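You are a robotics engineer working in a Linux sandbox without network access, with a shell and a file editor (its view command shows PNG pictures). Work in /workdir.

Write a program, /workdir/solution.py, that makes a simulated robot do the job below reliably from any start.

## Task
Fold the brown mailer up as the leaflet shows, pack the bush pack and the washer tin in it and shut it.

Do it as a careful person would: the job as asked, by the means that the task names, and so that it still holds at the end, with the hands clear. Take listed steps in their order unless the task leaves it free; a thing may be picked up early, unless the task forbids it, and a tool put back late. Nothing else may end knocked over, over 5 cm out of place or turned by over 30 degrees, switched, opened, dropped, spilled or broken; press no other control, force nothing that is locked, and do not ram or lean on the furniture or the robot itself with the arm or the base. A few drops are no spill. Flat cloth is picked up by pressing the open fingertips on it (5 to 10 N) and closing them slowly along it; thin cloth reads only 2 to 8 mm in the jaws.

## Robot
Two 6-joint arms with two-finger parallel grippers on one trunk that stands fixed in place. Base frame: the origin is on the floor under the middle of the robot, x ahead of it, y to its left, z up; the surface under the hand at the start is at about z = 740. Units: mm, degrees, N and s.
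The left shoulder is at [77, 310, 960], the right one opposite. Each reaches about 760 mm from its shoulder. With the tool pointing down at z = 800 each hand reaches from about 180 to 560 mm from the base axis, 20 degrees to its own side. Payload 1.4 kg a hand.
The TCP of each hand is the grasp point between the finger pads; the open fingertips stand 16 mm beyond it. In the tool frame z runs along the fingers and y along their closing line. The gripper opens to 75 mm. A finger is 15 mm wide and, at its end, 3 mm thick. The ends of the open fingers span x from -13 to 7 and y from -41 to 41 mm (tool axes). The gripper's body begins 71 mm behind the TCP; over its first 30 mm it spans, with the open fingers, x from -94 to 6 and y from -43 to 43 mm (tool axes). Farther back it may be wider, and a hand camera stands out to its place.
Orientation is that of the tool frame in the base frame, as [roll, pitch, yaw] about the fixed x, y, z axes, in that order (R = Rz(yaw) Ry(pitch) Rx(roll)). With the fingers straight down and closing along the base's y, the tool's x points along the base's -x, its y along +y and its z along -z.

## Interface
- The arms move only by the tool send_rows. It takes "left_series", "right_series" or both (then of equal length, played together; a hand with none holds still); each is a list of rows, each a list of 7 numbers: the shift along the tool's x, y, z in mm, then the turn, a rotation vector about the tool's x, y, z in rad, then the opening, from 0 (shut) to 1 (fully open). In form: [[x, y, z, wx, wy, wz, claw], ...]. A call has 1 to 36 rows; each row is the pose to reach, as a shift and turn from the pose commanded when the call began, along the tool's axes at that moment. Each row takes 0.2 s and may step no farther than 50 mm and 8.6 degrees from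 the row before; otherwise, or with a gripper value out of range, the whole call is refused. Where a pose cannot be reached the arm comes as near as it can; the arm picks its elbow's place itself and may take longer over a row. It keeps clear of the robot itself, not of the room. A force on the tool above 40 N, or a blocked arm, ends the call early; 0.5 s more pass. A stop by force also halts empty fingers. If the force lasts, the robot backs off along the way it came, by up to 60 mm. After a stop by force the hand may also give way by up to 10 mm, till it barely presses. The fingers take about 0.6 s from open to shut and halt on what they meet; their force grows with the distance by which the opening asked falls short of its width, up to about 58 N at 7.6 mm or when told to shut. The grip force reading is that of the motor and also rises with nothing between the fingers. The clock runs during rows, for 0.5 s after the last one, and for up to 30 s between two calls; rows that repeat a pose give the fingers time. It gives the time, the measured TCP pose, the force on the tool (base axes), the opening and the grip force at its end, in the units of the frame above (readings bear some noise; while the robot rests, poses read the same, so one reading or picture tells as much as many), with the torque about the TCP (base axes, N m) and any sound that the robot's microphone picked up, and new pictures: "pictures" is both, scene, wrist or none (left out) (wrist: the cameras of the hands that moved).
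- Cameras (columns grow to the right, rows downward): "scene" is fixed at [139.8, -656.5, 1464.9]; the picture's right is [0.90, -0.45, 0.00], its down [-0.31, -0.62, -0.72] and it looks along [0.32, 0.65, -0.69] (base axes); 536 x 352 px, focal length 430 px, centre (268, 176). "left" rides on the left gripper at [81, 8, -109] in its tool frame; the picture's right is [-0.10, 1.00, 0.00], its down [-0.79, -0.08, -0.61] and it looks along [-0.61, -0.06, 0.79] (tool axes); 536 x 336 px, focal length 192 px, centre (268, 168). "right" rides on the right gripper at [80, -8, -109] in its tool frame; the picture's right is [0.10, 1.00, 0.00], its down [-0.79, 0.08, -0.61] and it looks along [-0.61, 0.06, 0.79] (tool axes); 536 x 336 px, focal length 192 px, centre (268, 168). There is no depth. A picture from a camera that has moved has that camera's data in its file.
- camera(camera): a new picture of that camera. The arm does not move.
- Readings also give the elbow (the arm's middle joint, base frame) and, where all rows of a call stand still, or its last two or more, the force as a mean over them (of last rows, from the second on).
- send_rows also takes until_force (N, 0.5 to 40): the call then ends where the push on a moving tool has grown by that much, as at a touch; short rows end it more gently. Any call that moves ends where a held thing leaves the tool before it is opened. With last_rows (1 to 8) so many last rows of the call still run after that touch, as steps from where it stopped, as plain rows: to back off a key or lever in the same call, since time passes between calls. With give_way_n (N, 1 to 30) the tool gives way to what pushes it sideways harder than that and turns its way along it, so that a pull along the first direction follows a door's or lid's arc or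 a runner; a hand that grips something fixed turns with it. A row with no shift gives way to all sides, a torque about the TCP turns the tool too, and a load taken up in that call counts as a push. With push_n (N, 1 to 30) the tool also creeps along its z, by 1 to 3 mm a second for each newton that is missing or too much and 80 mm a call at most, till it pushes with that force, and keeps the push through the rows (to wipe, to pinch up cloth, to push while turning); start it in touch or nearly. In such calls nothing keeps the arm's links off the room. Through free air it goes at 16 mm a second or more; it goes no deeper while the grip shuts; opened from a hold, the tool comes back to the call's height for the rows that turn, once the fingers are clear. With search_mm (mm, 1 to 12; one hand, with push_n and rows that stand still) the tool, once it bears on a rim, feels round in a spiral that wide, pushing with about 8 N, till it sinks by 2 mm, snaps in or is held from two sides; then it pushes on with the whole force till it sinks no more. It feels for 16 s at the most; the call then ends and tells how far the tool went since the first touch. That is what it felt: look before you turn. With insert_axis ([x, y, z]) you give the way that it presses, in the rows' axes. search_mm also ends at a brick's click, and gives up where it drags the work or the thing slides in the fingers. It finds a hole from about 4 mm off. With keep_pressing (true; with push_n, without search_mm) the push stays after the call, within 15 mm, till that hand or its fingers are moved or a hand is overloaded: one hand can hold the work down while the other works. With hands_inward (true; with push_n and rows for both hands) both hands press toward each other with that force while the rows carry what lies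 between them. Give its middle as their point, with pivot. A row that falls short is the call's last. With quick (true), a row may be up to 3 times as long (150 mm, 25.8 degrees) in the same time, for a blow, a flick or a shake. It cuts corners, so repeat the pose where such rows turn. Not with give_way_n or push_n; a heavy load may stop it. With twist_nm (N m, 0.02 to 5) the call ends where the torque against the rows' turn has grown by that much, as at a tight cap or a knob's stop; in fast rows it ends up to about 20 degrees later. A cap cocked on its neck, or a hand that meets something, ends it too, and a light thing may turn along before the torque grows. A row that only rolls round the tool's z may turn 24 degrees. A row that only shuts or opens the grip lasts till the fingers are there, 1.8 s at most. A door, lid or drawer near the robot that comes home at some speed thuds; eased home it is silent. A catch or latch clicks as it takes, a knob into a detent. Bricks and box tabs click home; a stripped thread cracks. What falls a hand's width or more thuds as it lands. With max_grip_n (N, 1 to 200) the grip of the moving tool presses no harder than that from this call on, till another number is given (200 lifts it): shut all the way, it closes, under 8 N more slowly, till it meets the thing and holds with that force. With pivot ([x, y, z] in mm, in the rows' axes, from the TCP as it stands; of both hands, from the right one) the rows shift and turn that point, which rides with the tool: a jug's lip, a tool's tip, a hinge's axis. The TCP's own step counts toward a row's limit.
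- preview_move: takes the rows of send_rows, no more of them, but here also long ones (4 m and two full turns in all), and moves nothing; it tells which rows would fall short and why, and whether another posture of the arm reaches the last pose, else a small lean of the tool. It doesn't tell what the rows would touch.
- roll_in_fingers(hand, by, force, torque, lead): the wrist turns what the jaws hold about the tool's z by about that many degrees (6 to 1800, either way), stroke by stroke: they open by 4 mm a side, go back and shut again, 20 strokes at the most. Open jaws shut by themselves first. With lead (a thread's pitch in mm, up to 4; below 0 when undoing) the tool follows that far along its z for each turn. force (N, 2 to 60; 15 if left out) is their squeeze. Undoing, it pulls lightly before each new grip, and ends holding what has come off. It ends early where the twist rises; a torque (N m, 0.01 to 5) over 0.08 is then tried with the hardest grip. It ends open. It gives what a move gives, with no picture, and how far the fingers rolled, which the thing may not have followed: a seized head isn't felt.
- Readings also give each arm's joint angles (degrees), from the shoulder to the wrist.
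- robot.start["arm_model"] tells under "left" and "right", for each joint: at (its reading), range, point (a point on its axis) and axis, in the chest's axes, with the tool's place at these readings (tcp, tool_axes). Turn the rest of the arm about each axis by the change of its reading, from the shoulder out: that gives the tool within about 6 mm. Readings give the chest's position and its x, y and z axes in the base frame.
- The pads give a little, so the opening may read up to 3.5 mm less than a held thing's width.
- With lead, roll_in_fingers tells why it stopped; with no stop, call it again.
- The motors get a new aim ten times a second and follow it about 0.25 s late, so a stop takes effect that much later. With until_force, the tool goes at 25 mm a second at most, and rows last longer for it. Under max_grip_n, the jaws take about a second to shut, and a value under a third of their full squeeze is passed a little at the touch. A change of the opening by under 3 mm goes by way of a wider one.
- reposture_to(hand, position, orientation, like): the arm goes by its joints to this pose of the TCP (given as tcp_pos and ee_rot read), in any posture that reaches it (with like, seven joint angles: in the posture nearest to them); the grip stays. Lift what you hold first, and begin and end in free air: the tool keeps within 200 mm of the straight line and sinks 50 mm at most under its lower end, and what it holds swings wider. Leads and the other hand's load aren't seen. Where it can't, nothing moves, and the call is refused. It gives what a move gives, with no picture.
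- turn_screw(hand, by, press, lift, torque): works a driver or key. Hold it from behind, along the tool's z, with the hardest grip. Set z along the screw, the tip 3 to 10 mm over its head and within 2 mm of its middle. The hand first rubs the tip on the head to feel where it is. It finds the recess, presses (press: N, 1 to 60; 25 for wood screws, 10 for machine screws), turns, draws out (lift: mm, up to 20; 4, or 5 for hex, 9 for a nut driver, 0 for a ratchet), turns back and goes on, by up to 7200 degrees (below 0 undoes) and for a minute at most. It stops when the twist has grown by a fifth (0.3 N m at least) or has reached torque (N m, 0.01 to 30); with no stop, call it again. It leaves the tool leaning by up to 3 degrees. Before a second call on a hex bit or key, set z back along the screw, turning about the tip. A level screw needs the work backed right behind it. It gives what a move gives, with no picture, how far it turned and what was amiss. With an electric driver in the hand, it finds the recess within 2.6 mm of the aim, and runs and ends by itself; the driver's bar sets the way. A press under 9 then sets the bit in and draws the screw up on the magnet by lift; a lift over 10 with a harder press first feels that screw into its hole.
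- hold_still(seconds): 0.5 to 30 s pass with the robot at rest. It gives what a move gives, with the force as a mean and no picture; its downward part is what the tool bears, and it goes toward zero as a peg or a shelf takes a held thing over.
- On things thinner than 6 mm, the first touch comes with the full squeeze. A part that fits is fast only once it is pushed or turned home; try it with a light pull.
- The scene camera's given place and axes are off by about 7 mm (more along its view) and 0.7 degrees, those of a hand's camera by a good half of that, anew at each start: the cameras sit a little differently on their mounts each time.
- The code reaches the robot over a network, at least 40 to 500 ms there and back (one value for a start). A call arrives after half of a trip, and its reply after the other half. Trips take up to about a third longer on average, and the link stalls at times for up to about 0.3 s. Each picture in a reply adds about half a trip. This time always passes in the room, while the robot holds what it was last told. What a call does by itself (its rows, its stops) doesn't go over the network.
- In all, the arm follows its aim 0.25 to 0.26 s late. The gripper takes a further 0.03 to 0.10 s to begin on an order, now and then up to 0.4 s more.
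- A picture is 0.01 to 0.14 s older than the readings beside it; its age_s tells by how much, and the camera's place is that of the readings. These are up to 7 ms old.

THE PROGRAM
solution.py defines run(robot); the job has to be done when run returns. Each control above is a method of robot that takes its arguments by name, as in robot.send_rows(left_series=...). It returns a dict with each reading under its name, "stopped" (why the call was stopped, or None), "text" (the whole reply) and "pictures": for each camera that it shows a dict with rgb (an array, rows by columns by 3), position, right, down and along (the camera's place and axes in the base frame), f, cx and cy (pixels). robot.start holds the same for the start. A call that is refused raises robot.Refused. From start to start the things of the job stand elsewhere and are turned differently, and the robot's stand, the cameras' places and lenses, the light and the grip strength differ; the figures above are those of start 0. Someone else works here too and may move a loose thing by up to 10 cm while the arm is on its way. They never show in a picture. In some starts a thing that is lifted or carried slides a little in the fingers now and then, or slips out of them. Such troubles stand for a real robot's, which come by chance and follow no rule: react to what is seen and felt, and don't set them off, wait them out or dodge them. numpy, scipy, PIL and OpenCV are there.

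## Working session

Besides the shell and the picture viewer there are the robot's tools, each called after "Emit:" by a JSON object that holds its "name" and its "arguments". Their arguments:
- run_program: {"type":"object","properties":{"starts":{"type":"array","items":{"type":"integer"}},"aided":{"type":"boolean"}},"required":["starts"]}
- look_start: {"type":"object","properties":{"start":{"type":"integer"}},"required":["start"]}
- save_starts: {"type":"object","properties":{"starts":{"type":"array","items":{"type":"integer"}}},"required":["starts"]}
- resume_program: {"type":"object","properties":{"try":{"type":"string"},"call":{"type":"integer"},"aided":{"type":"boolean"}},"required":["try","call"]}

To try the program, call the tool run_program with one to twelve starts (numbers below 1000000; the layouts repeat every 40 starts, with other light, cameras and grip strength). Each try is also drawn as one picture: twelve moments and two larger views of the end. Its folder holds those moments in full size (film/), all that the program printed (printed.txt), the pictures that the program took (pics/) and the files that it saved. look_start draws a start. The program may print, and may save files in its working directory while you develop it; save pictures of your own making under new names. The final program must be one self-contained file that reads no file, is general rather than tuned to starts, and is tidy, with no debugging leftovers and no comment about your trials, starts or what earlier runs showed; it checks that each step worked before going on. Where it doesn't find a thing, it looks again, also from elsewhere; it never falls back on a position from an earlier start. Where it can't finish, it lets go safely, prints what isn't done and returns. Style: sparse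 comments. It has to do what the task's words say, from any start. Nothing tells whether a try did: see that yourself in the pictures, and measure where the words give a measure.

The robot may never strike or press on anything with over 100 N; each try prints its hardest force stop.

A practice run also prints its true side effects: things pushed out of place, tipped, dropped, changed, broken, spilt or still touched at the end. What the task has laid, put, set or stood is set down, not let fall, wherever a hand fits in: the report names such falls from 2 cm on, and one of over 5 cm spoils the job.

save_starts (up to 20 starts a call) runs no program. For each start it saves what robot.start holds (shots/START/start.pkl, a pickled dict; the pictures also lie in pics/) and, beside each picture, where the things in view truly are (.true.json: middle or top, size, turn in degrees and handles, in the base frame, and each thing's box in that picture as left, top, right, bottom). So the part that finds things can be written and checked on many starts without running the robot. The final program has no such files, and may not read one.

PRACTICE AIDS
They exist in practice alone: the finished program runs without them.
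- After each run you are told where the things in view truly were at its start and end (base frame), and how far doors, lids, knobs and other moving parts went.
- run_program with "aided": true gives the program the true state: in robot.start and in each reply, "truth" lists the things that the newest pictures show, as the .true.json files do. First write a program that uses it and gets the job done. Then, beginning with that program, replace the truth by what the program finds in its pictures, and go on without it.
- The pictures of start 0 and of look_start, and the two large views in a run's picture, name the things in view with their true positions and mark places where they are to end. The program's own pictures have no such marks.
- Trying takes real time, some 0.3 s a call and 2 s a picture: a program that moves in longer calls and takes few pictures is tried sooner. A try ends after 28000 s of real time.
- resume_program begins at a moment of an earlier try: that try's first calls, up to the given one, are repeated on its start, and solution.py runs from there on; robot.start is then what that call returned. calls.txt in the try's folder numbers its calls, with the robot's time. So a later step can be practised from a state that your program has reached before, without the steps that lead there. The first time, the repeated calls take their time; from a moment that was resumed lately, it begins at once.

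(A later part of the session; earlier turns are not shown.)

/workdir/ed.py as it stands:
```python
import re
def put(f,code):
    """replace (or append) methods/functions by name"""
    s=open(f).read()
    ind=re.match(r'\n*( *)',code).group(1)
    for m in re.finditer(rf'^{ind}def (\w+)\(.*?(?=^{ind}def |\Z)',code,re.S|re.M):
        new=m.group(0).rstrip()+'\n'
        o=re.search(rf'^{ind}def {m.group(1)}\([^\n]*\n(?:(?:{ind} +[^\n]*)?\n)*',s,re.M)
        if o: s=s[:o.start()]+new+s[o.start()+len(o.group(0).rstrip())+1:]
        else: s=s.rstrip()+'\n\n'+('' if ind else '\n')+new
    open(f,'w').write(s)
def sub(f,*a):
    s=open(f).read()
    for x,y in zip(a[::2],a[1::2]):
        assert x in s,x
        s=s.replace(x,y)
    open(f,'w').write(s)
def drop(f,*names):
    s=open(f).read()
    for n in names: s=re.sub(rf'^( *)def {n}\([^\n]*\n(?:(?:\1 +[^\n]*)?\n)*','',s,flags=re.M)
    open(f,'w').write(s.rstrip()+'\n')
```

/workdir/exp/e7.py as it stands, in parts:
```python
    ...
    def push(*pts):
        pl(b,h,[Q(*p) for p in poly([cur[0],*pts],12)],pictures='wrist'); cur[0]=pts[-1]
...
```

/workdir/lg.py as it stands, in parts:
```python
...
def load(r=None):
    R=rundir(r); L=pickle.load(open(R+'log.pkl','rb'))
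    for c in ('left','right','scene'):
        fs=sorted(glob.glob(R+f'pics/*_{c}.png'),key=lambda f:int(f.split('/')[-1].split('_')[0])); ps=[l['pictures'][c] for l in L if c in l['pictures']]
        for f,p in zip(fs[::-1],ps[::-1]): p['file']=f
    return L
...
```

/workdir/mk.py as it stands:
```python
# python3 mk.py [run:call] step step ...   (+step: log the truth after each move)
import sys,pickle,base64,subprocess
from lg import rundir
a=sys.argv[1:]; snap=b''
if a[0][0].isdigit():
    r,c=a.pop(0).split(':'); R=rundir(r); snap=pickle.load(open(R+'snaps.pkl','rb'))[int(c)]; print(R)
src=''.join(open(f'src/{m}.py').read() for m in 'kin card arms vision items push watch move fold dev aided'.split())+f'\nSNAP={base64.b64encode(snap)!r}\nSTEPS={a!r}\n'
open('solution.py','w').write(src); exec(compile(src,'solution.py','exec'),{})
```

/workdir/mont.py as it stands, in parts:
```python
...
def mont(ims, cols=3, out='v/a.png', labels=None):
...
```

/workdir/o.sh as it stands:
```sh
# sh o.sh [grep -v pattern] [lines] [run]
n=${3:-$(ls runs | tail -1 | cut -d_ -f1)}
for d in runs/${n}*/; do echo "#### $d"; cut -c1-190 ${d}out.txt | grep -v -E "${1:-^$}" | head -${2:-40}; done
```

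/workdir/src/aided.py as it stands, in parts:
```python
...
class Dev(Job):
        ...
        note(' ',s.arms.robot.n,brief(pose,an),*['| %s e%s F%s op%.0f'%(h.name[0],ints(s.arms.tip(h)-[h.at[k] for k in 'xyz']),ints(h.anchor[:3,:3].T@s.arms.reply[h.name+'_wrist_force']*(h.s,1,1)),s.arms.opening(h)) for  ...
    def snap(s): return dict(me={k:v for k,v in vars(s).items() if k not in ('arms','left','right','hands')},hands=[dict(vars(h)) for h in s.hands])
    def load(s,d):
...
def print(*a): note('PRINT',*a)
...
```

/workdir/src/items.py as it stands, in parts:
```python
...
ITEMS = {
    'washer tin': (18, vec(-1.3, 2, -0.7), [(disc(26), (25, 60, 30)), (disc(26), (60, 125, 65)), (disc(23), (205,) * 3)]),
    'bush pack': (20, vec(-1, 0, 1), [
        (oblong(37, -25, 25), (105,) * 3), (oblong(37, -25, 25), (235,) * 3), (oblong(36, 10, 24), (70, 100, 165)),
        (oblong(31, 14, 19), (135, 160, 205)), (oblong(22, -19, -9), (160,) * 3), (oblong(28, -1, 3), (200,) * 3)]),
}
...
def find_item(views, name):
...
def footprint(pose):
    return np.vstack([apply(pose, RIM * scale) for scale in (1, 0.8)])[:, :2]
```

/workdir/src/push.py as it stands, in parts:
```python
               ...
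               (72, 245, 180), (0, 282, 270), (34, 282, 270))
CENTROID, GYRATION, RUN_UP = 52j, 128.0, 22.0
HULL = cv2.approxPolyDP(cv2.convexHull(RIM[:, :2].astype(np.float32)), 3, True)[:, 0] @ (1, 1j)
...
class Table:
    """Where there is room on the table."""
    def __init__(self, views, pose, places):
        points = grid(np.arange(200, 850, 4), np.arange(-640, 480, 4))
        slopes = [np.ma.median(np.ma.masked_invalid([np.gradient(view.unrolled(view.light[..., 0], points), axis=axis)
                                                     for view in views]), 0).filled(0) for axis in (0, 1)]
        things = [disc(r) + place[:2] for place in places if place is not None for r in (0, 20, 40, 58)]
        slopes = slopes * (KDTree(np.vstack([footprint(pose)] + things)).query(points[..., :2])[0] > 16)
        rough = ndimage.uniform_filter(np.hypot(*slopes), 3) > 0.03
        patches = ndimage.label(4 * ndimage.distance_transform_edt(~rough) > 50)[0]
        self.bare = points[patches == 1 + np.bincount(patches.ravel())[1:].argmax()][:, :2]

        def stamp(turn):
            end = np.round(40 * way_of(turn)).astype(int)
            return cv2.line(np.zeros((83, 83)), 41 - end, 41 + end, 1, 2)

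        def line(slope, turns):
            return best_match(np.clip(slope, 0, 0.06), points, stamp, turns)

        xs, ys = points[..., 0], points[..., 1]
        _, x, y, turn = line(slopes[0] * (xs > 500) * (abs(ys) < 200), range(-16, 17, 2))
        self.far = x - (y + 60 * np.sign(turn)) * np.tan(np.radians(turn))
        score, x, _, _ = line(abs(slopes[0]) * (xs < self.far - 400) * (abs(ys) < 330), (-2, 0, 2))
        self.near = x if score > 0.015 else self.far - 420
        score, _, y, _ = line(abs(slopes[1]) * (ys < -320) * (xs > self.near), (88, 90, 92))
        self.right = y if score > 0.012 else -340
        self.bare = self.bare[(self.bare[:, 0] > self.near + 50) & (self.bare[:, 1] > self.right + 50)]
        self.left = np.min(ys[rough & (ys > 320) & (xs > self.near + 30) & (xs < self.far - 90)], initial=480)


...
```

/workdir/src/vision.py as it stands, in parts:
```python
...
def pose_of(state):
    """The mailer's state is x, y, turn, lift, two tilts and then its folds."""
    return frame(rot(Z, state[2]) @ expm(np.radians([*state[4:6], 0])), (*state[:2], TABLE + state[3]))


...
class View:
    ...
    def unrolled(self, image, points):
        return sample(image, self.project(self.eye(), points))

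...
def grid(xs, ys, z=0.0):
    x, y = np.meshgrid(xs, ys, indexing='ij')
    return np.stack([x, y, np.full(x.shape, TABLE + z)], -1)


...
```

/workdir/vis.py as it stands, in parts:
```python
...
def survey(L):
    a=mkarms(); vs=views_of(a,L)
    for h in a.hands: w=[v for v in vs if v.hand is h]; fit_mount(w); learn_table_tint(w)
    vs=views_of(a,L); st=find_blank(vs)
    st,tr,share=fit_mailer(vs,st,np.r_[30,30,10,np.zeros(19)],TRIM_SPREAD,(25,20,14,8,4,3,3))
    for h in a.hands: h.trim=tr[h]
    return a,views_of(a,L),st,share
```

```bash
cd /workdir && cat t.py; echo ------; cat sim.py; echo ------; cat vis.py; echo -----; cat lg.py; ls runs | tail -20
```

```text
from vis import *
import warnings; warnings.simplefilter('ignore')
m=np.zeros((600,600),np.uint8)
for o in OUTLINES: cv2.fillPoly(m,[(o[:,:2]+300).astype('i4')],1)
y,x=np.nonzero(m); z=x+1j*y-300-300j; print(z.mean(),abs(z-z.mean()).mean(),len(HULL))
rng=np.random.default_rng(0)
def simulate(st,path,rho,c):
    T=np.exp(1j*np.radians(st[2])); S=complex(*st[:2]); P=path@(1,1j); tip,way,_,_=blank_strokes(); i=abs((P[0]-S)/T-(tip-RUN_UP*way)).argmin(); p=tip[i,0]; P[0]=T*p+S
    for a,b in zip(P,P[1:]):
        for k in range(5):
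            v=(b-a)/5/T; r=p-c; w=(r.conjugate()*v).imag/(rho**2+abs(r)**2); vc=v-1j*w*r; C=S+T*c+T*vc; T*=np.exp(1j*w); S=C-T*c
    return np.r_[S.real+rng.normal()*3,S.imag+rng.normal()*3,np.degrees(np.angle(T))+rng.normal(),st[3:]]
for s in (2,6,9,15,23,28,1,34):
    L=load(f'42s{s}'); a,vs,st,share=survey(L[3:]); tb=Table(vs,pose_of(st),[find_item(vs,n) for n in ITEMS]); gx=min(382,tb.far-296); print(s,int(tb.near),int(tb.far),tb.right,tb.left,end=': '); t=time.time()
    for k in range(12):
        e=wrap(st[2]+90); print('(%d %d %d)'%(st[0]-gx,st[1],e),end=' ')
        if np.hypot(st[0]-gx,st[1])<14 and abs(e)<4: break
        st=simulate(st,plan_push(st,gx,tb,[512+287j]),128*rng.uniform(.85,1.15),52j+complex(*rng.normal(size=2)*7))
    print(round((time.time()-t)/max(k,1),1))
------
# kinematic rehearsal with true places: clearances against card, leaflet, fixture, trunk, other arm
import sys,des,pickle
from des import *
from dry import Dry,rpy
from lay import layout
ns={}; exec(compile(''.join(open(f'src/{m}.py').read() for m in 'kin card arms vision items push watch move fold'.split()),'x','exec'),ns); ns['STIFFNESS'][:]=1e9; ns['USUAL_TRIM'][:]=0
FOLDS=ns['FOLDS']
def boxd(P,B): return np.linalg.norm(np.maximum(0,np.maximum(B.min(0)-P,P-B.max(0))),axis=1)
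class Chk(Dry):
    on=True; skip=()
    def test(s,Q):
        if not s.on: return
        j=s.j; key=(j.state.tobytes(),s.skip)
        if getattr(s,'ck',0)!=key: s.ck=key; s.card=card(dict(zip(FOLDS,j.state[6:])),s.skip,j.pose)
        for h in Q:
            o=[k for k in HANDS if k!=h][0]; qo=Q.get(o,joints_for(o,s.T[o])[0])
            P=np.vstack(cloud(h,Q[h],s.g[h]*75)); d=P[:,2]-740; w=np.full(len(P),'table',object)
            for t,n in [(boxd(P,PLATE)-8+100*(LAB==10),'trunk'),(boxd(apply(inv(frame(rot(Y,-63),(j.leaflet_x,0,740))),P),box((0,297),(-260,260),(-100,0))),'leaflet')]+[(boxd(P,B),'fixture') for B in s.fix]:
                w[t<d]=n; d=np.minimum(d,t)
            key=(o,qo.tobytes(),s.g[o])
            if getattr(s,'key',0)!=key: s.key=key; s.tree=(cKDTree(np.vstack(cloud(o,qo,s.g[o]*75))),np.array(['@'+n for n in NAMES])[LAB])
            for T,l in [s.card,s.tree]:
                e,i=T.query(P,distance_upper_bound=20); k=e<d; w[k]=l[i[k]]; d=np.minimum(d,e)
            for n,M in (('fin',FIN),('body',BODY)):
                i=np.flatnonzero(M)[d[M].argmin()]; s.w[h[0]+n]=min(s.w.get(h[0]+n,(99,)),(int(round(d[i])),NAMES[LAB[i]]+'/'+w[i],s.i))
            m=min((Q[h]-JOINT_LO).min(),(JOINT_HI-Q[h]).min(),(Q[h][2]-24)/2); s.w[h[0]+'joint']=min(s.w.get(h[0]+'joint',(99,)),(int(m),str(Q[h].round().astype(int).tolist()).replace(' ',''),s.i))
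    def tell(s,name,n):
        x=[f'{k[0]}:{v[1]} {v[0]}@{v[2]}' for k,v in s.w.items() if v[0]<dict(fin=4,body=12,joint=4)[k[1:]]]
        f=sys._getframe()
        while f.f_code.co_name in ('tell','send_rows','reposture_to','play','jump','look','locate','views'): f=f.f_back
        if x: print('  ',f.f_code.co_name,f.f_lineno-f.f_code.co_firstlineno,name,n,' | '.join(x))
        return s.rep()
    def rep(s): return dict(super().rep(),**{h+'_opening':s.g[h]*75 or (50 if 'take' in (sys._getframe(5).f_code.co_name,) else 2.5) for h in HANDS} if len(__import__('traceback').extract_stack())>5 else {})
    def reposture_to(s,hand,position,orientation,like=None):
        a=joints_for(hand,s.T[hand])[0]; s.T[hand]=frame(rpy(orientation),position); b=joints_for(hand,s.T[hand])[0]; s.w={}
        for s.i in range(1,9): s.test({hand:a+(b-a)*s.i/8})
        return s.tell('jump',8)
    def send_rows(s,**k):
        rows={h:k[h+'_series'] for h in HANDS if h+'_series' in k}; T0=dict(s.T); s.w={}
        for s.i in range(len(next(iter(rows.values())))):
            for h in rows: r=rows[h][s.i]; s.T[h]=T0[h]@frame(expm(r[3:6]),r[:3]); s.g[h]=r[6]
            s.test({h:joints_for(h,s.T[h])[0] for h in rows})
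        return s.tell('rows',s.i+1)
class Sim(ns['Job']):
    def __init__(s,n):
        s.d=d=Chk(n); d.j=s; super().__init__(d); T=layout(n); P=lambda n:vec(*T[n][0]['centre'][:2],T[n][0]['yaw'])
        s.state=np.r_[P('brown mailer'),np.zeros(19)]; s.true={n:P(n) for n in ns['ITEMS']}; s.places=dict(s.true)
        fx,fy=P('nipple holder')[:2] if 'nipple holder' in T else (np.clip(round((max(s.state[0]+85,ns['footprint'](s.pose)[:,0].max()-150)-40)/50)*50+40,390,590),max(380,s.true['bush pack'][1]+110))
        s.leaflet_x=fx+165; s.bare=ns['grid'](np.arange(fx-274+50,850,8),np.arange(-305,fy-75,8)).reshape(-1,3)[:,:2]; s.bare=s.bare[(s.bare[:,0]<fx+130)|(abs(s.bare[:,1])>280)]
        d.fix=[box((fx-135,fx+75),(fy-38,900),(700,762)),box((fx-65,fx+65),(fy-16,900),(700,790)),box((fx-80,fx+80),(fy+45,900),(700,850))]
        s.choose_bench()
        for h in sorted(s.hands,key=lambda h:-abs(s.arms.reading(h)[1,3])): s.arms.jump(h)
    def look(s,*h,**k): s.play()
    def views(s,*h): s.play(); return []
    def calibrate(s,*a): pass
    def locate(s,n,*h): s.play(); s.places[n]=s.true[n]; return s.true[n]
    def grasp(s,h,n):
        a,l=super().grasp(h,n); sk=round((np.degrees(np.arctan2(a[1,0],a[0,0]))-s.true[n][2])%180-90)*('pack' in n)
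        if sk or l!=dict(front=27,out=0): print(n[:4],sk,*l.values(),end='; ')
        return a,l
    def take(s,h,n):
        super().take(h,n)
        if s.spot is not None: s.true[n]=vec(*s.spot,0)
    spot=None
    def set_aside(s,h,n,spot): s.spot=spot; s.said+=[n[:4],spot.astype(int).tolist()]; super().set_aside(h,n,spot); s.spot=None
    def slide(s,goal): super().slide(goal); s.state[:3]=*goal[:2,3],np.degrees(np.arctan2(goal[1,0],goal[0,0]))
    def go(s,step,skip='',on=True,**k):
        s.K=getattr(s,'K',{})|k; an=A(**s.K); s.state[6:]=[an[n] for n in FOLDS]; s.d.skip=tuple(skip.split()); s.d.on=on
        if on: print(step)
        eval('j.'+step,dict(ns,j=s,L=s.left,R=s.right)); s.play()
if __name__=='__main__':
    for n in map(int,sys.argv[1:]):
        j=Sim(n); j.said=[]
        try:
            j.lay_out()
            for name,h in zip(ns['ITEMS'],(j.right,j.left)):
                if name[:4] not in j.said: j.take(h,name); j.park(h.to(z=110))
        except Exception as e: print(repr(e))
        print('^',n,end=' ')
------
from lg import *
import time
for m in 'kin card arms vision items push'.split(): exec(compile(open(f'src/{m}.py').read(),f'src/{m}.py','exec'))
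exec(open('src/dev.py').read().replace("open('out.txt'","open('/dev/null'"))
np.set_printoptions(precision=2,suppress=True,linewidth=200)
class Stub: start=None
Arms.picture=lambda s,h:s.reply['pictures'][h.name]
def mkarms(): return Arms(Stub,frame(rot(Z,-90),(375,0,740)))
def views_of(a,ls,hs=HANDS):
    o=[]
    for l in ls:
        for h in a.hands:
            if h.name in l['pictures'] and h.name in hs:
                p=l['pictures'][h.name]
                if 'rgb' not in p: p['rgb']=rgb(p)
                a.reply=l; o.append(View(a,h)); o[-1].n=l['n']
    return o
def draw(v,state=None,reach=3,scale=1):
    im=v.rgb.astype('u1').copy(); im[np.isnan(v.tint)]//=2; im[np.isnan(v.tint),2]+=60
    if state is not None:
        F=frames_of(state); e=v.eye(); panel,rim,found,normal,_=v.card_edges(e,F,reach)
        m=v.silhouette(e,F); im[(m-cv2.erode(m,np.ones((2,2))))>0]=(255,0,0)
        for u in found: cv2.circle(im,tuple(np.round(u).astype(int)),0,(0,255,0))
    return cv2.resize(im,None,fx=scale,fy=scale,interpolation=cv2.INTER_AREA)
def true_state(L):
    tr=[t for l in L for t in l.get('truth') or []]; P,an=truth_state(tr,dict.fromkeys(PANELS,0))
    return np.r_[P[:2,3],np.degrees(np.arctan2(P[1,0],P[0,0])),0,0,0,[an[k] for k in FOLDS]]
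def survey(L):
    a=mkarms(); vs=views_of(a,L)
    for h in a.hands: w=[v for v in vs if v.hand is h]; fit_mount(w); learn_table_tint(w)
    vs=views_of(a,L); st=find_blank(vs)
    st,tr,share=fit_mailer(vs,st,np.r_[30,30,10,np.zeros(19)],TRIM_SPREAD,(25,20,14,8,4,3,3))
    for h in a.hands: h.trim=tr[h]
    return a,views_of(a,L),st,share
-----
import glob,pickle,sys,numpy as np,cv2
from mont import mont
def rundir(r=None):
    if r is None: return sorted(glob.glob('runs/*/'))[-1]
    a,_,b=str(r).partition('s'); return glob.glob('runs/%03d_start%s/'%(int(a),b or '*'))[0]
def load(r=None):
    R=rundir(r); L=pickle.load(open(R+'log.pkl','rb'))
    for c in ('left','right','scene'):
        fs=sorted(glob.glob(R+f'pics/*_{c}.png'),key=lambda f:int(f.split('/')[-1].split('_')[0])); ps=[l['pictures'][c] for l in L if c in l['pictures']]
        for f,p in zip(fs[::-1],ps[::-1]): p['file']=f
    return L
def rgb(p): return cv2.imread(p['file'])[...,::-1].copy()
if __name__=='__main__':
    c,s,*ns=sys.argv[1:]; L=None; ims=[]; lab=[]
    for n in ns:
        if ':' in n or L is None:
            r,_,n=n.rpartition(':'); L={l['n']:l for l in load(r or None)}
        cam=n.lstrip('0123456789')
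        for k,p in L[int(n.rstrip('lrs'))]['pictures'].items():
            if not cam or k[0] in cam: ims.append(cv2.resize(rgb(p)[:336],None,fx=float(s),fy=float(s),interpolation=cv2.INTER_AREA)); lab.append(n)
    mont(ims,int(c),labels=lab)
038_start19
039_start19
040_start19
041_start19
042_start1
042_start15
042_start2
042_start23
042_start28
042_start34
042_start6
042_start9
043_start1
043_start28
044_start1
044_start28
045_start1
045_start28
046_start28
047_start28
```

```bash
cd /workdir && cat > t2.py <<'E'
from vis import *
import warnings; warnings.simplefilter('ignore')
ims=[];lab=[]
for s in (2,6,9,15,23,28,1,34):
    L=load(f'42s{s}'); a,vs,st,share=survey(L[3:])
    pts=grid(np.arange(60,900,4),np.arange(-900,700,4))
    im=np.nanmedian([v.unrolled(v.light,pts) for v in vs],0)
    im=np.nan_to_num(np.exp(im)-8).clip(0,255).astype('u1')[::-1,::-1].copy()
    tb=Table(vs,pose_of(st),[find_item(vs,n) for n in ITEMS])
    P=lambda x,y:(int((700-y)/4),int((900-x)/4))
    cv2.rectangle(im,P(tb.near,tb.right),P(tb.far,tb.left),(255,0,0))
    ims.append(im); lab.append(str(s)); print(s,tb.near,tb.far,tb.right,tb.left)
mont(ims,3,labels=lab)
E
python3 t2.py
```

```text
2 232.0 649.9936276474194 -428.0 480.0
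6 181.56673330119702 601.566733301197 -340 328.0
9 268.0 760.9269722847262 -508.0 476.0
15 260.0 772.0 -340 348.0
23 260.0 750.0420492655817 -456.0 480.0
28 260.0 704.3242831416652 -340 336.0
1 130.50807986857046 550.5080798685705 -636.0 348.0
34 312.0 792.3638057789375 -636.0 324.0
```

View /workdir/v/a.png

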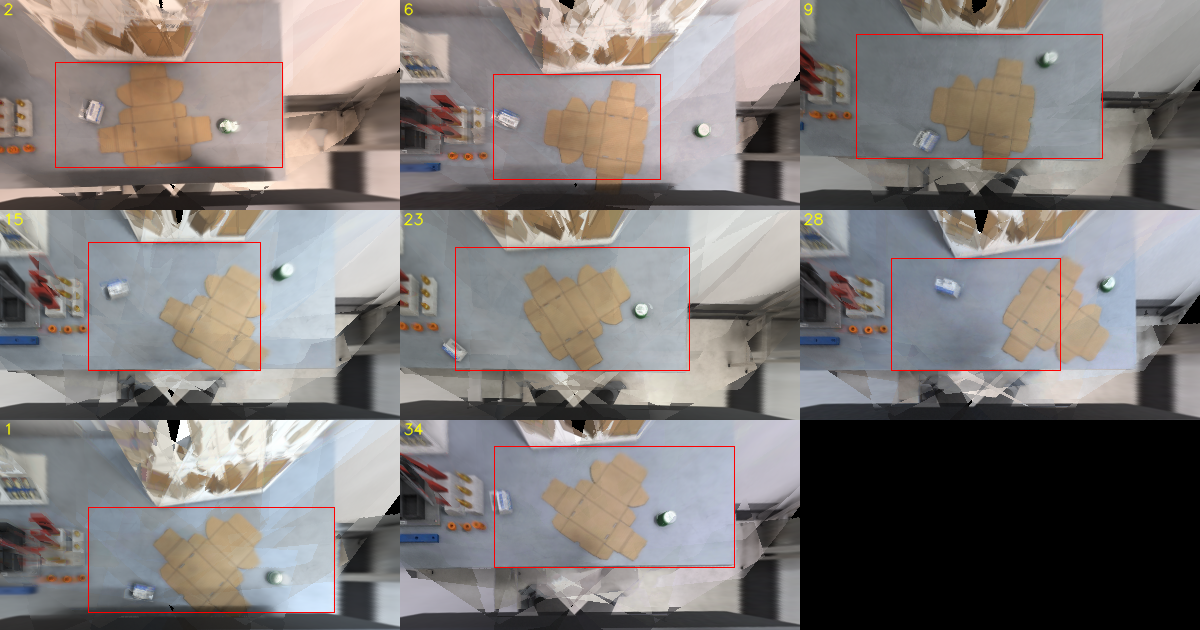

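```bash
cd /workdir && python3 - <<'E'
from ed import *
sub('src/push.py','np.arange(-640, 480, 4)','np.arange(-720, 480, 4)','52j, 128.0, 22.0','54.5j, 133.0, 22.0',
"self.right = y if score > 0.012 else -340","self.right = y if score > 0.012 else min(-340, np.vstack([footprint(pose)] + things)[:, 1].min())")
E
python3 t.py
```

```text
(-0.3520224729026616+54.49495154722048j) 132.884446691896 16
2 232 649 -428.0 480.0: (5 77 6) (0 0 7) (-19 13 1) (-6 -3 0) 0.3
6 181 601 -676.0 328.0: (41 -164 81) (68 -59 56) (-18 31 13) (-6 22 4) (4 -3 1) 0.3
9 268 760 -508.0 476.0: (53 -110 80) (80 -151 54) (41 -108 34) (14 -64 16) (2 -31 6) (-3 1 0) 0.3
15 260 772 -648.0 348.0: (18 -156 -28) (-13 -109 -6) (-11 -44 -1) (1 -6 1) 0.3
23 260 750 -456.0 480.0: (80 44 -57) (20 -23 -25) (34 4 -18) (5 -6 2) 0.5
28 260 704 -648.0 336.0: (118 -270 -123) (10 -155 -92) (-61 -81 -48) (3 -42 -6) (4 4 -3) 0.4
1 130 550 -648.0 348.0: (23 -108 -43) (-18 -16 -19) (1 0 -3) 0.4
34 312 792 -644.0 324.0: (116 -77 -34) (79 -186 13) (15 -50 12) (-2 -8 1) 0.4
```

```bash
cd /workdir && python3 mk.py 'survey()' '+lay_out()'
```

```text
(no output)
```

Emit:
{"name": "run_program", "arguments": {"starts": [28,1], "aided": true}}

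```text
start 28: the program ran to its end; ended at 37 s after 34 calls; force stops 0; side effects: none; picture: runs/048_start28/film.png
truly, at the start (base frame, mm): brown mailer middle [506.0, -272.0, 741.0], turned 146.0 degrees; bush pack middle [582.0, 97.0, 750.0], turned 75.0 degrees; brown mailer inside top [504.0, -275.0, 743.0], turned 146.0 degrees; washer tin middle [596.0, -527.0, 749.0], turned 149.0 degrees; sealing sleeve middle [423.0, 360.0, 749.0], turned -90.0 degrees; sealing sleeve middle [419.0, 420.0, 749.0], turned -90.0 degrees; blanking slide middle [491.0, 465.0, 799.0], turned -90.0 degrees; sealing sleeve middle [423.0, 480.0, 749.0], turned -90.0 degrees; test nipple middle [492.0, 380.0, 766.0], turned -90.0 degrees; blanking slide middle [539.0, 465.0, 799.0], turned -90.0 degrees; test nipple middle [540.0, 380.0, 766.0], turned -90.0 degrees; nipple holder middle [540.0, 380.0, 750.0], turned -90.0 degrees; brown mailer tuck flap middle [366.0, -482.0, 741.0], turned to -0.0 degrees (shut 90.0, open 0.0); slide holder middle [540.0, 465.0, 755.0], turned -90.0 degrees; brown mailer right lid wing middle [327.0, -359.0, 741.0], turned to 0.0 degrees (shut 90.0, open 0.0); blanking slide middle [587.0, 465.0, 799.0], turned -90.0 degrees
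truly, at the end (base frame, mm): brown mailer middle [506.0, -272.0, 741.0], turned 146.0 degrees; bush pack middle [582.0, 97.0, 750.0], turned 75.0 degrees; brown mailer inside top [504.0, -275.0, 743.0], turned 146.0 degrees; washer tin middle [596.0, -527.0, 749.0], turned 149.0 degrees; brown mailer right back ear middle [368.0, -283.0, 741.0], turned to 0.0 degrees (shut 90.0, open 0.0); brown mailer right lid wing middle [327.0, -359.0, 741.0], turned to 0.0 degrees (shut 90.0, open 0.0); sealing sleeve middle [423.0, 360.0, 749.0], turned -90.0 degrees; brown mailer right outer wall middle [405.0, -205.0, 741.0], turned to -0.0 degrees (shut 90.0, open 0.0); sealing sleeve middle [419.0, 420.0, 749.0], turned -90.0 degrees; brown mailer right wall top middle [375.0, -185.0, 741.0], turned to 0.0 degrees (shut 90.0, open 0.0); brown mailer back wall middle [458.0, -344.0, 741.0], turned to -0.0 degrees (shut 90.0, open 0.0); brown mailer lid middle [411.0, -415.0, 741.0], turned to -0.0 degrees (shut 90.0, open 0.0); test nipple middle [492.0, 380.0, 766.0], turned -90.0 degrees; brown mailer right inner wall middle [346.0, -166.0, 741.0], turned to 0.0 degrees (shut 90.0, open 0.0); blanking slide middle [491.0, 465.0, 799.0], turned -90.0 degrees; brown mailer tuck flap middle [366.0, -482.0, 741.0], turned to -0.0 degrees (shut 90.0, open 0.0)
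truly, parts that move: brown mailer tuck flap turns from 90 (shut) to 0 (open) degrees: -0 at the start, -0 to -0 on the way, -0 at the end; brown mailer right lid wing turns from 90 (shut) to 0 (open) degrees: 0 at the start, 0 to 0 on the way, 0 at the end; brown mailer right back ear turns from 90 (shut) to 0 (open) degrees: 0 at the start, 0 to 0 on the way, 0 at the end; brown mailer right outer wall turns from 90 (shut) to 0 (open) degrees: -0 at the start, -0 to -0 on the way, -0 at the end; brown mailer right wall top turns from 90 (shut) to 0 (open) degrees: 0 at the start, 0 to 0 on the way, 0 at the end; brown mailer back wall turns from 90 (shut) to 0 (open) degrees: -0 at the start, -0 to -0 on the way, -0 at the end; brown mailer lid turns from 90 (shut) to 0 (open) degrees: -0 at the start, -0 to -0 on the way, -0 at the end; brown mailer right inner wall turns from 90 (shut) to 0 (open) degrees: 0 at the start, 0 to 0 on the way, 0 at the end

start 1: the program ran to its end; ended at 34 s after 34 calls; force stops 0; side effects: none; picture: runs/048_start1/film.png
truly, at the start (base frame, mm): brown mailer middle [284.0, -111.0, 741.0], turned -134.0 degrees; bush pack middle [222.0, 126.0, 750.0], turned -102.0 degrees; brown mailer inside top [287.0, -113.0, 743.0], turned -134.0 degrees; washer tin middle [271.0, -397.0, 749.0], turned -153.0 degrees; brown mailer left front ear middle [299.0, 27.0, 741.0], turned to -0.0 degrees (shut 90.0, open 0.0); brown mailer right lid wing middle [337.0, -303.0, 741.0], turned to 0.0 degrees (shut 90.0, open 0.0); brown mailer right back ear middle [270.0, -248.0, 741.0], turned to 0.0 degrees (shut 90.0, open 0.0); brown mailer front wall middle [222.0, -51.0, 741.0], turned to 0.0 degrees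 (shut 90.0, open 0.0); brown mailer left outer wall middle [368.0, -24.0, 741.0], turned to -0.0 degrees (shut 90.0, open 0.0); brown mailer left wall top middle [393.0, 2.0, 741.0], turned to 0.0 degrees (shut 90.0, open 0.0); brown mailer right wall top middle [175.0, -223.0, 741.0], turned to 0.0 degrees (shut 90.0, open 0.0); brown mailer left inner wall middle [418.0, 27.0, 741.0], turned to 0.0 degrees (shut 90.0, open 0.0); brown mailer right inner wall middle [151.0, -249.0, 741.0], turned to 0.0 degrees (shut 90.0, open 0.0); brown mailer right outer wall middle [200.0, -198.0, 741.0], turned to -0.0 degrees (shut 90.0, open 0.0); brown mailer lid middle [407.0, -230.0, 741.0], turned to -0.0 degrees (shut 90.0, open 0.0); brown mailer back wall middle [347.0, -171.0, 741.0], turned to -0.0 degrees (shut 90.0, open 0.0)
truly, at the end (base frame, mm): brown mailer middle [284.0, -111.0, 741.0], turned -134.0 degrees; bush pack middle [222.0, 126.0, 750.0], turned -102.0 degrees; brown mailer inside top [287.0, -113.0, 743.0], turned -134.0 degrees; washer tin middle [271.0, -397.0, 749.0], turned -153.0 degrees; test nipple middle [342.0, 380.0, 766.0], turned -90.0 degrees; test nipple middle [390.0, 380.0, 766.0], turned -90.0 degrees; brown mailer right lid wing middle [337.0, -303.0, 741.0], turned to 0.0 degrees (shut 90.0, open 0.0); blanking slide middle [341.0, 465.0, 799.0], turned -90.0 degrees; sealing sleeve middle [273.0, 360.0, 749.0], turned -90.0 degrees; nipple holder middle [390.0, 380.0, 750.0], turned -90.0 degrees; test nipple middle [438.0, 380.0, 766.0], turned -90.0 degrees; blanking slide middle [389.0, 465.0, 799.0], turned -90.0 degrees; brown mailer right back ear middle [270.0, -248.0, 741.0], turned to 0.0 degrees (shut 90.0, open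 0.0); brown mailer lid middle [407.0, -230.0, 741.0], turned to -0.0 degrees (shut 90.0, open 0.0); blanking slide middle [437.0, 465.0, 799.0], turned -90.0 degrees; sealing sleeve middle [269.0, 420.0, 749.0], turned -90.0 degrees
truly, parts that move: brown mailer left front ear turns from 90 (shut) to 0 (open) degrees: -0 at the start, -0 to -0 on the way, -0 at the end; brown mailer right lid wing turns from 90 (shut) to 0 (open) degrees: 0 at the start, 0 to 0 on the way, 0 at the end; brown mailer right back ear turns from 90 (shut) to 0 (open) degrees: 0 at the start, 0 to 0 on the way, 0 at the end; brown mailer front wall turns from 90 (shut) to 0 (open) degrees: 0 at the start, 0 to 0 on the way, 0 at the end; brown mailer left outer wall turns from 90 (shut) to 0 (open) degrees: -0 at the start, -0 to -0 on the way, -0 at the end; brown mailer left wall top turns from 90 (shut) to 0 (open) degrees: 0 at the start, 0 to 0 on the way, 0 at the end; brown mailer right wall top turns from 90 (shut) to 0 (open) degrees: 0 at the start, 0 to 0 on the way, 0 at the end; brown mailer left inner wall turns from 90 (shut) to 0 (open) degrees: 0 at the start, 0 to 0 on the way, 0 at the end
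```

```bash
cd /workdir && sh o.sh '^$' 70
```

```text
#### runs/048_start1/
== survey() @ 0 t 0
33 calib 0.95  | err [281,-110,-134]
Traceback (most recent call last):
  File "solution.py", line 1341, in run
    j.play(); j.arms.wait(.5); r.snaps[r.n]=pickle.dumps(dict(j.snap(),n=r.n))
                                            ~~~~~~~~~~~~^^^^^^^^^^^^^^^^^^^^^^
_pickle.PicklingError: Can't pickle <class '<run_path>.Table'>: import of module '<run_path>' failed
#### runs/048_start28/
== survey() @ 0 t 0
33 calib 0.98  | err [499,-274,-214]
Traceback (most recent call last):
  File "solution.py", line 1341, in run
    j.play(); j.arms.wait(.5); r.snaps[r.n]=pickle.dumps(dict(j.snap(),n=r.n))
                                            ~~~~~~~~~~~~^^^^^^^^^^^^^^^^^^^^^^
_pickle.PicklingError: Can't pickle <class '<run_path>.Table'>: import of module '<run_path>' failed
```

```bash
cd /workdir && python3 - <<'E'
from ed import *
sub('src/aided.py',"def snap(s): return dict(me={k:v for","def snap(s): return dict(me={k:(__import__('types').SimpleNamespace(**vars(v)) if k=='table' else v) for")
E
python3 mk.py 'survey()' '+lay_out()'
```

```text
(no output)
```

Emit:
{"name": "run_program", "arguments": {"starts": [28,1], "aided": true}}

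```text
start 28: the program ran to its end; ended at 261 s after 204 calls; force stops 0; side effects: none; picture: runs/049_start28/film.png
truly, at the start (base frame, mm): brown mailer middle [506.0, -272.0, 741.0], turned 146.0 degrees; bush pack middle [582.0, 97.0, 750.0], turned 75.0 degrees; brown mailer inside top [504.0, -275.0, 743.0], turned 146.0 degrees; washer tin middle [596.0, -527.0, 749.0], turned 149.0 degrees; sealing sleeve middle [423.0, 360.0, 749.0], turned -90.0 degrees; sealing sleeve middle [419.0, 420.0, 749.0], turned -90.0 degrees; blanking slide middle [491.0, 465.0, 799.0], turned -90.0 degrees; sealing sleeve middle [423.0, 480.0, 749.0], turned -90.0 degrees; test nipple middle [492.0, 380.0, 766.0], turned -90.0 degrees; blanking slide middle [539.0, 465.0, 799.0], turned -90.0 degrees; test nipple middle [540.0, 380.0, 766.0], turned -90.0 degrees; nipple holder middle [540.0, 380.0, 750.0], turned -90.0 degrees; brown mailer tuck flap middle [366.0, -482.0, 741.0], turned to -0.0 degrees (shut 90.0, open 0.0); slide holder middle [540.0, 465.0, 755.0], turned -90.0 degrees; brown mailer right lid wing middle [327.0, -359.0, 741.0], turned to 0.0 degrees (shut 90.0, open 0.0); blanking slide middle [587.0, 465.0, 799.0], turned -90.0 degrees
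truly, at the end (base frame, mm): brown mailer middle [388.0, -13.0, 742.0], turned -91.0 degrees; bush pack middle [526.0, 288.0, 750.0], turned 174.0 degrees; brown mailer inside top [392.0, -13.0, 743.0], turned -91.0 degrees; washer tin middle [596.0, -527.0, 749.0], turned 149.0 degrees; sealing sleeve middle [423.0, 360.0, 749.0], turned -90.0 degrees; brown mailer right inner wall middle [384.0, -205.0, 742.0], turned to -0.0 degrees (shut 90.0, open 0.0); sealing sleeve middle [419.0, 420.0, 749.0], turned -90.0 degrees; test nipple middle [492.0, 380.0, 766.0], turned -90.0 degrees; brown mailer left inner wall middle [392.0, 179.0, 742.0], turned to 0.0 degrees (shut 90.0, open 0.0); brown mailer right wall top middle [385.0, -170.0, 742.0], turned to -0.0 degrees (shut 90.0, open 0.0); blanking slide middle [491.0, 465.0, 799.0], turned -90.0 degrees; brown mailer left wall top middle [391.0, 144.0, 742.0], turned to -0.0 degrees (shut 90.0, open 0.0); brown mailer right outer wall middle [385.0, -134.0, 742.0], turned to 0.0 degrees (shut 90.0, open 0.0); test nipple middle [540.0, 380.0, 766.0], turned -90.0 degrees; sealing sleeve middle [423.0, 480.0, 749.0], turned -90.0 degrees; brown mailer right front ear middle [301.0, -120.0, 742.0], turned to 0.0 degrees (shut 90.0, open 0.0)
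truly, parts that move: brown mailer tuck flap turns from 90 (shut) to 0 (open) degrees: -0 at the start, -0 to 0.1 on the way, 0.1 at the end; brown mailer right lid wing turns from 90 (shut) to 0 (open) degrees: 0 at the start, 0 to 0.1 on the way, 0.1 at the end; brown mailer right back ear turns from 90 (shut) to 0 (open) degrees: 0 at the start, 0 to 0.1 on the way, 0 at the end; brown mailer right outer wall turns from 90 (shut) to 0 (open) degrees: -0 at the start, -0 to -0 on the way, 0 at the end; brown mailer right wall top turns from 90 (shut) to 0 (open) degrees: 0 at the start, 0 to 0 on the way, -0 at the end; brown mailer back wall turns from 90 (shut) to 0 (open) degrees: -0 at the start, -0 to -0 on the way, -0 at the end; brown mailer lid turns from 90 (shut) to 0 (open) degrees: -0 at the start, -0 to -0 on the way, 0 at the end; brown mailer right inner wall turns from 90 (shut) to 0 (open) degrees: 0 at the start, 0 to 0 on the way, -0 at the end

start 1: the program ran to its end; ended at 222 s after 204 calls; force stops 0; side effects: none; picture: runs/049_start1/film.png
truly, at the start (base frame, mm): brown mailer middle [284.0, -111.0, 741.0], turned -134.0 degrees; bush pack middle [222.0, 126.0, 750.0], turned -102.0 degrees; brown mailer inside top [287.0, -113.0, 743.0], turned -134.0 degrees; washer tin middle [271.0, -397.0, 749.0], turned -153.0 degrees; brown mailer left front ear middle [299.0, 27.0, 741.0], turned to -0.0 degrees (shut 90.0, open 0.0); brown mailer right lid wing middle [337.0, -303.0, 741.0], turned to 0.0 degrees (shut 90.0, open 0.0); brown mailer right back ear middle [270.0, -248.0, 741.0], turned to 0.0 degrees (shut 90.0, open 0.0); brown mailer front wall middle [222.0, -51.0, 741.0], turned to 0.0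 degrees (shut 90.0, open 0.0); brown mailer left outer wall middle [368.0, -24.0, 741.0], turned to -0.0 degrees (shut 90.0, open 0.0); brown mailer left wall top middle [393.0, 2.0, 741.0], turned to 0.0 degrees (shut 90.0, open 0.0); brown mailer right wall top middle [175.0, -223.0, 741.0], turned to 0.0 degrees (shut 90.0, open 0.0); brown mailer left inner wall middle [418.0, 27.0, 741.0], turned to 0.0 degrees (shut 90.0, open 0.0); brown mailer right inner wall middle [151.0, -249.0, 741.0], turned to 0.0 degrees (shut 90.0, open 0.0); brown mailer right outer wall middle [200.0, -198.0, 741.0], turned to -0.0 degrees (shut 90.0, open 0.0); brown mailer lid middle [407.0, -230.0, 741.0], turned to -0.0 degrees (shut 90.0, open 0.0); brown mailer back wall middle [347.0, -171.0, 741.0], turned to -0.0 degrees (shut 90.0, open 0.0)
truly, at the end (base frame, mm): brown mailer middle [261.0, 3.0, 742.0], turned -93.0 degrees; bush pack middle [517.0, 290.0, 750.0], turned 0.0 degrees; brown mailer inside top [265.0, 3.0, 743.0], turned -93.0 degrees; washer tin middle [271.0, -397.0, 749.0], turned -153.0 degrees; test nipple middle [342.0, 380.0, 766.0], turned -90.0 degrees; test nipple middle [390.0, 380.0, 766.0], turned -90.0 degrees; sealing sleeve middle [273.0, 360.0, 749.0], turned -90.0 degrees; blanking slide middle [341.0, 465.0, 799.0], turned -90.0 degrees; blanking slide middle [389.0, 465.0, 799.0], turned -90.0 degrees; nipple holder middle [390.0, 380.0, 750.0], turned -90.0 degrees; test nipple middle [438.0, 380.0, 766.0], turned -90.0 degrees; sealing sleeve middle [269.0, 420.0, 749.0], turned -90.0 degrees; brown mailer left inner wall middle [271.0, 195.0, 742.0], turned to 0.0 degrees (shut 90.0, open 0.0); blanking slide middle [437.0,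 465.0, 799.0], turned -90.0 degrees; brown mailer right inner wall middle [250.0, -189.0, 742.0], turned to 0.0 degrees (shut 90.0, open 0.0); brown mailer left wall top middle [269.0, 160.0, 742.0], turned to -0.1 degrees (shut 90.0, open 0.0)
truly, parts that move: brown mailer left front ear turns from 90 (shut) to 0 (open) degrees: -0 at the start, -0 to -0 on the way, 0 at the end; brown mailer right lid wing turns from 90 (shut) to 0 (open) degrees: 0 at the start, 0 to 0.1 on the way, -0 at the end; brown mailer right back ear turns from 90 (shut) to 0 (open) degrees: 0 at the start, 0 to 0 on the way, 0 at the end; brown mailer front wall turns from 90 (shut) to 0 (open) degrees: 0 at the start, 0 to 0 on the way, 0 at the end; brown mailer left outer wall turns from 90 (shut) to 0 (open) degrees: -0 at the start, -0 to 0.1 on the way, 0 at the end; brown mailer left wall top turns from 90 (shut) to 0 (open) degrees: 0 at the start, -0.1 to 0 on the way, -0.1 at the end; brown mailer right wall top turns from 90 (shut) to 0 (open) degrees: 0 at the start, 0 to 0 on the way, 0 at the end; brown mailer left inner wall turns from 90 (shut) to 0 (open) degrees: 0 at the start, 0 to 0 on the way, 0 at the end
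```

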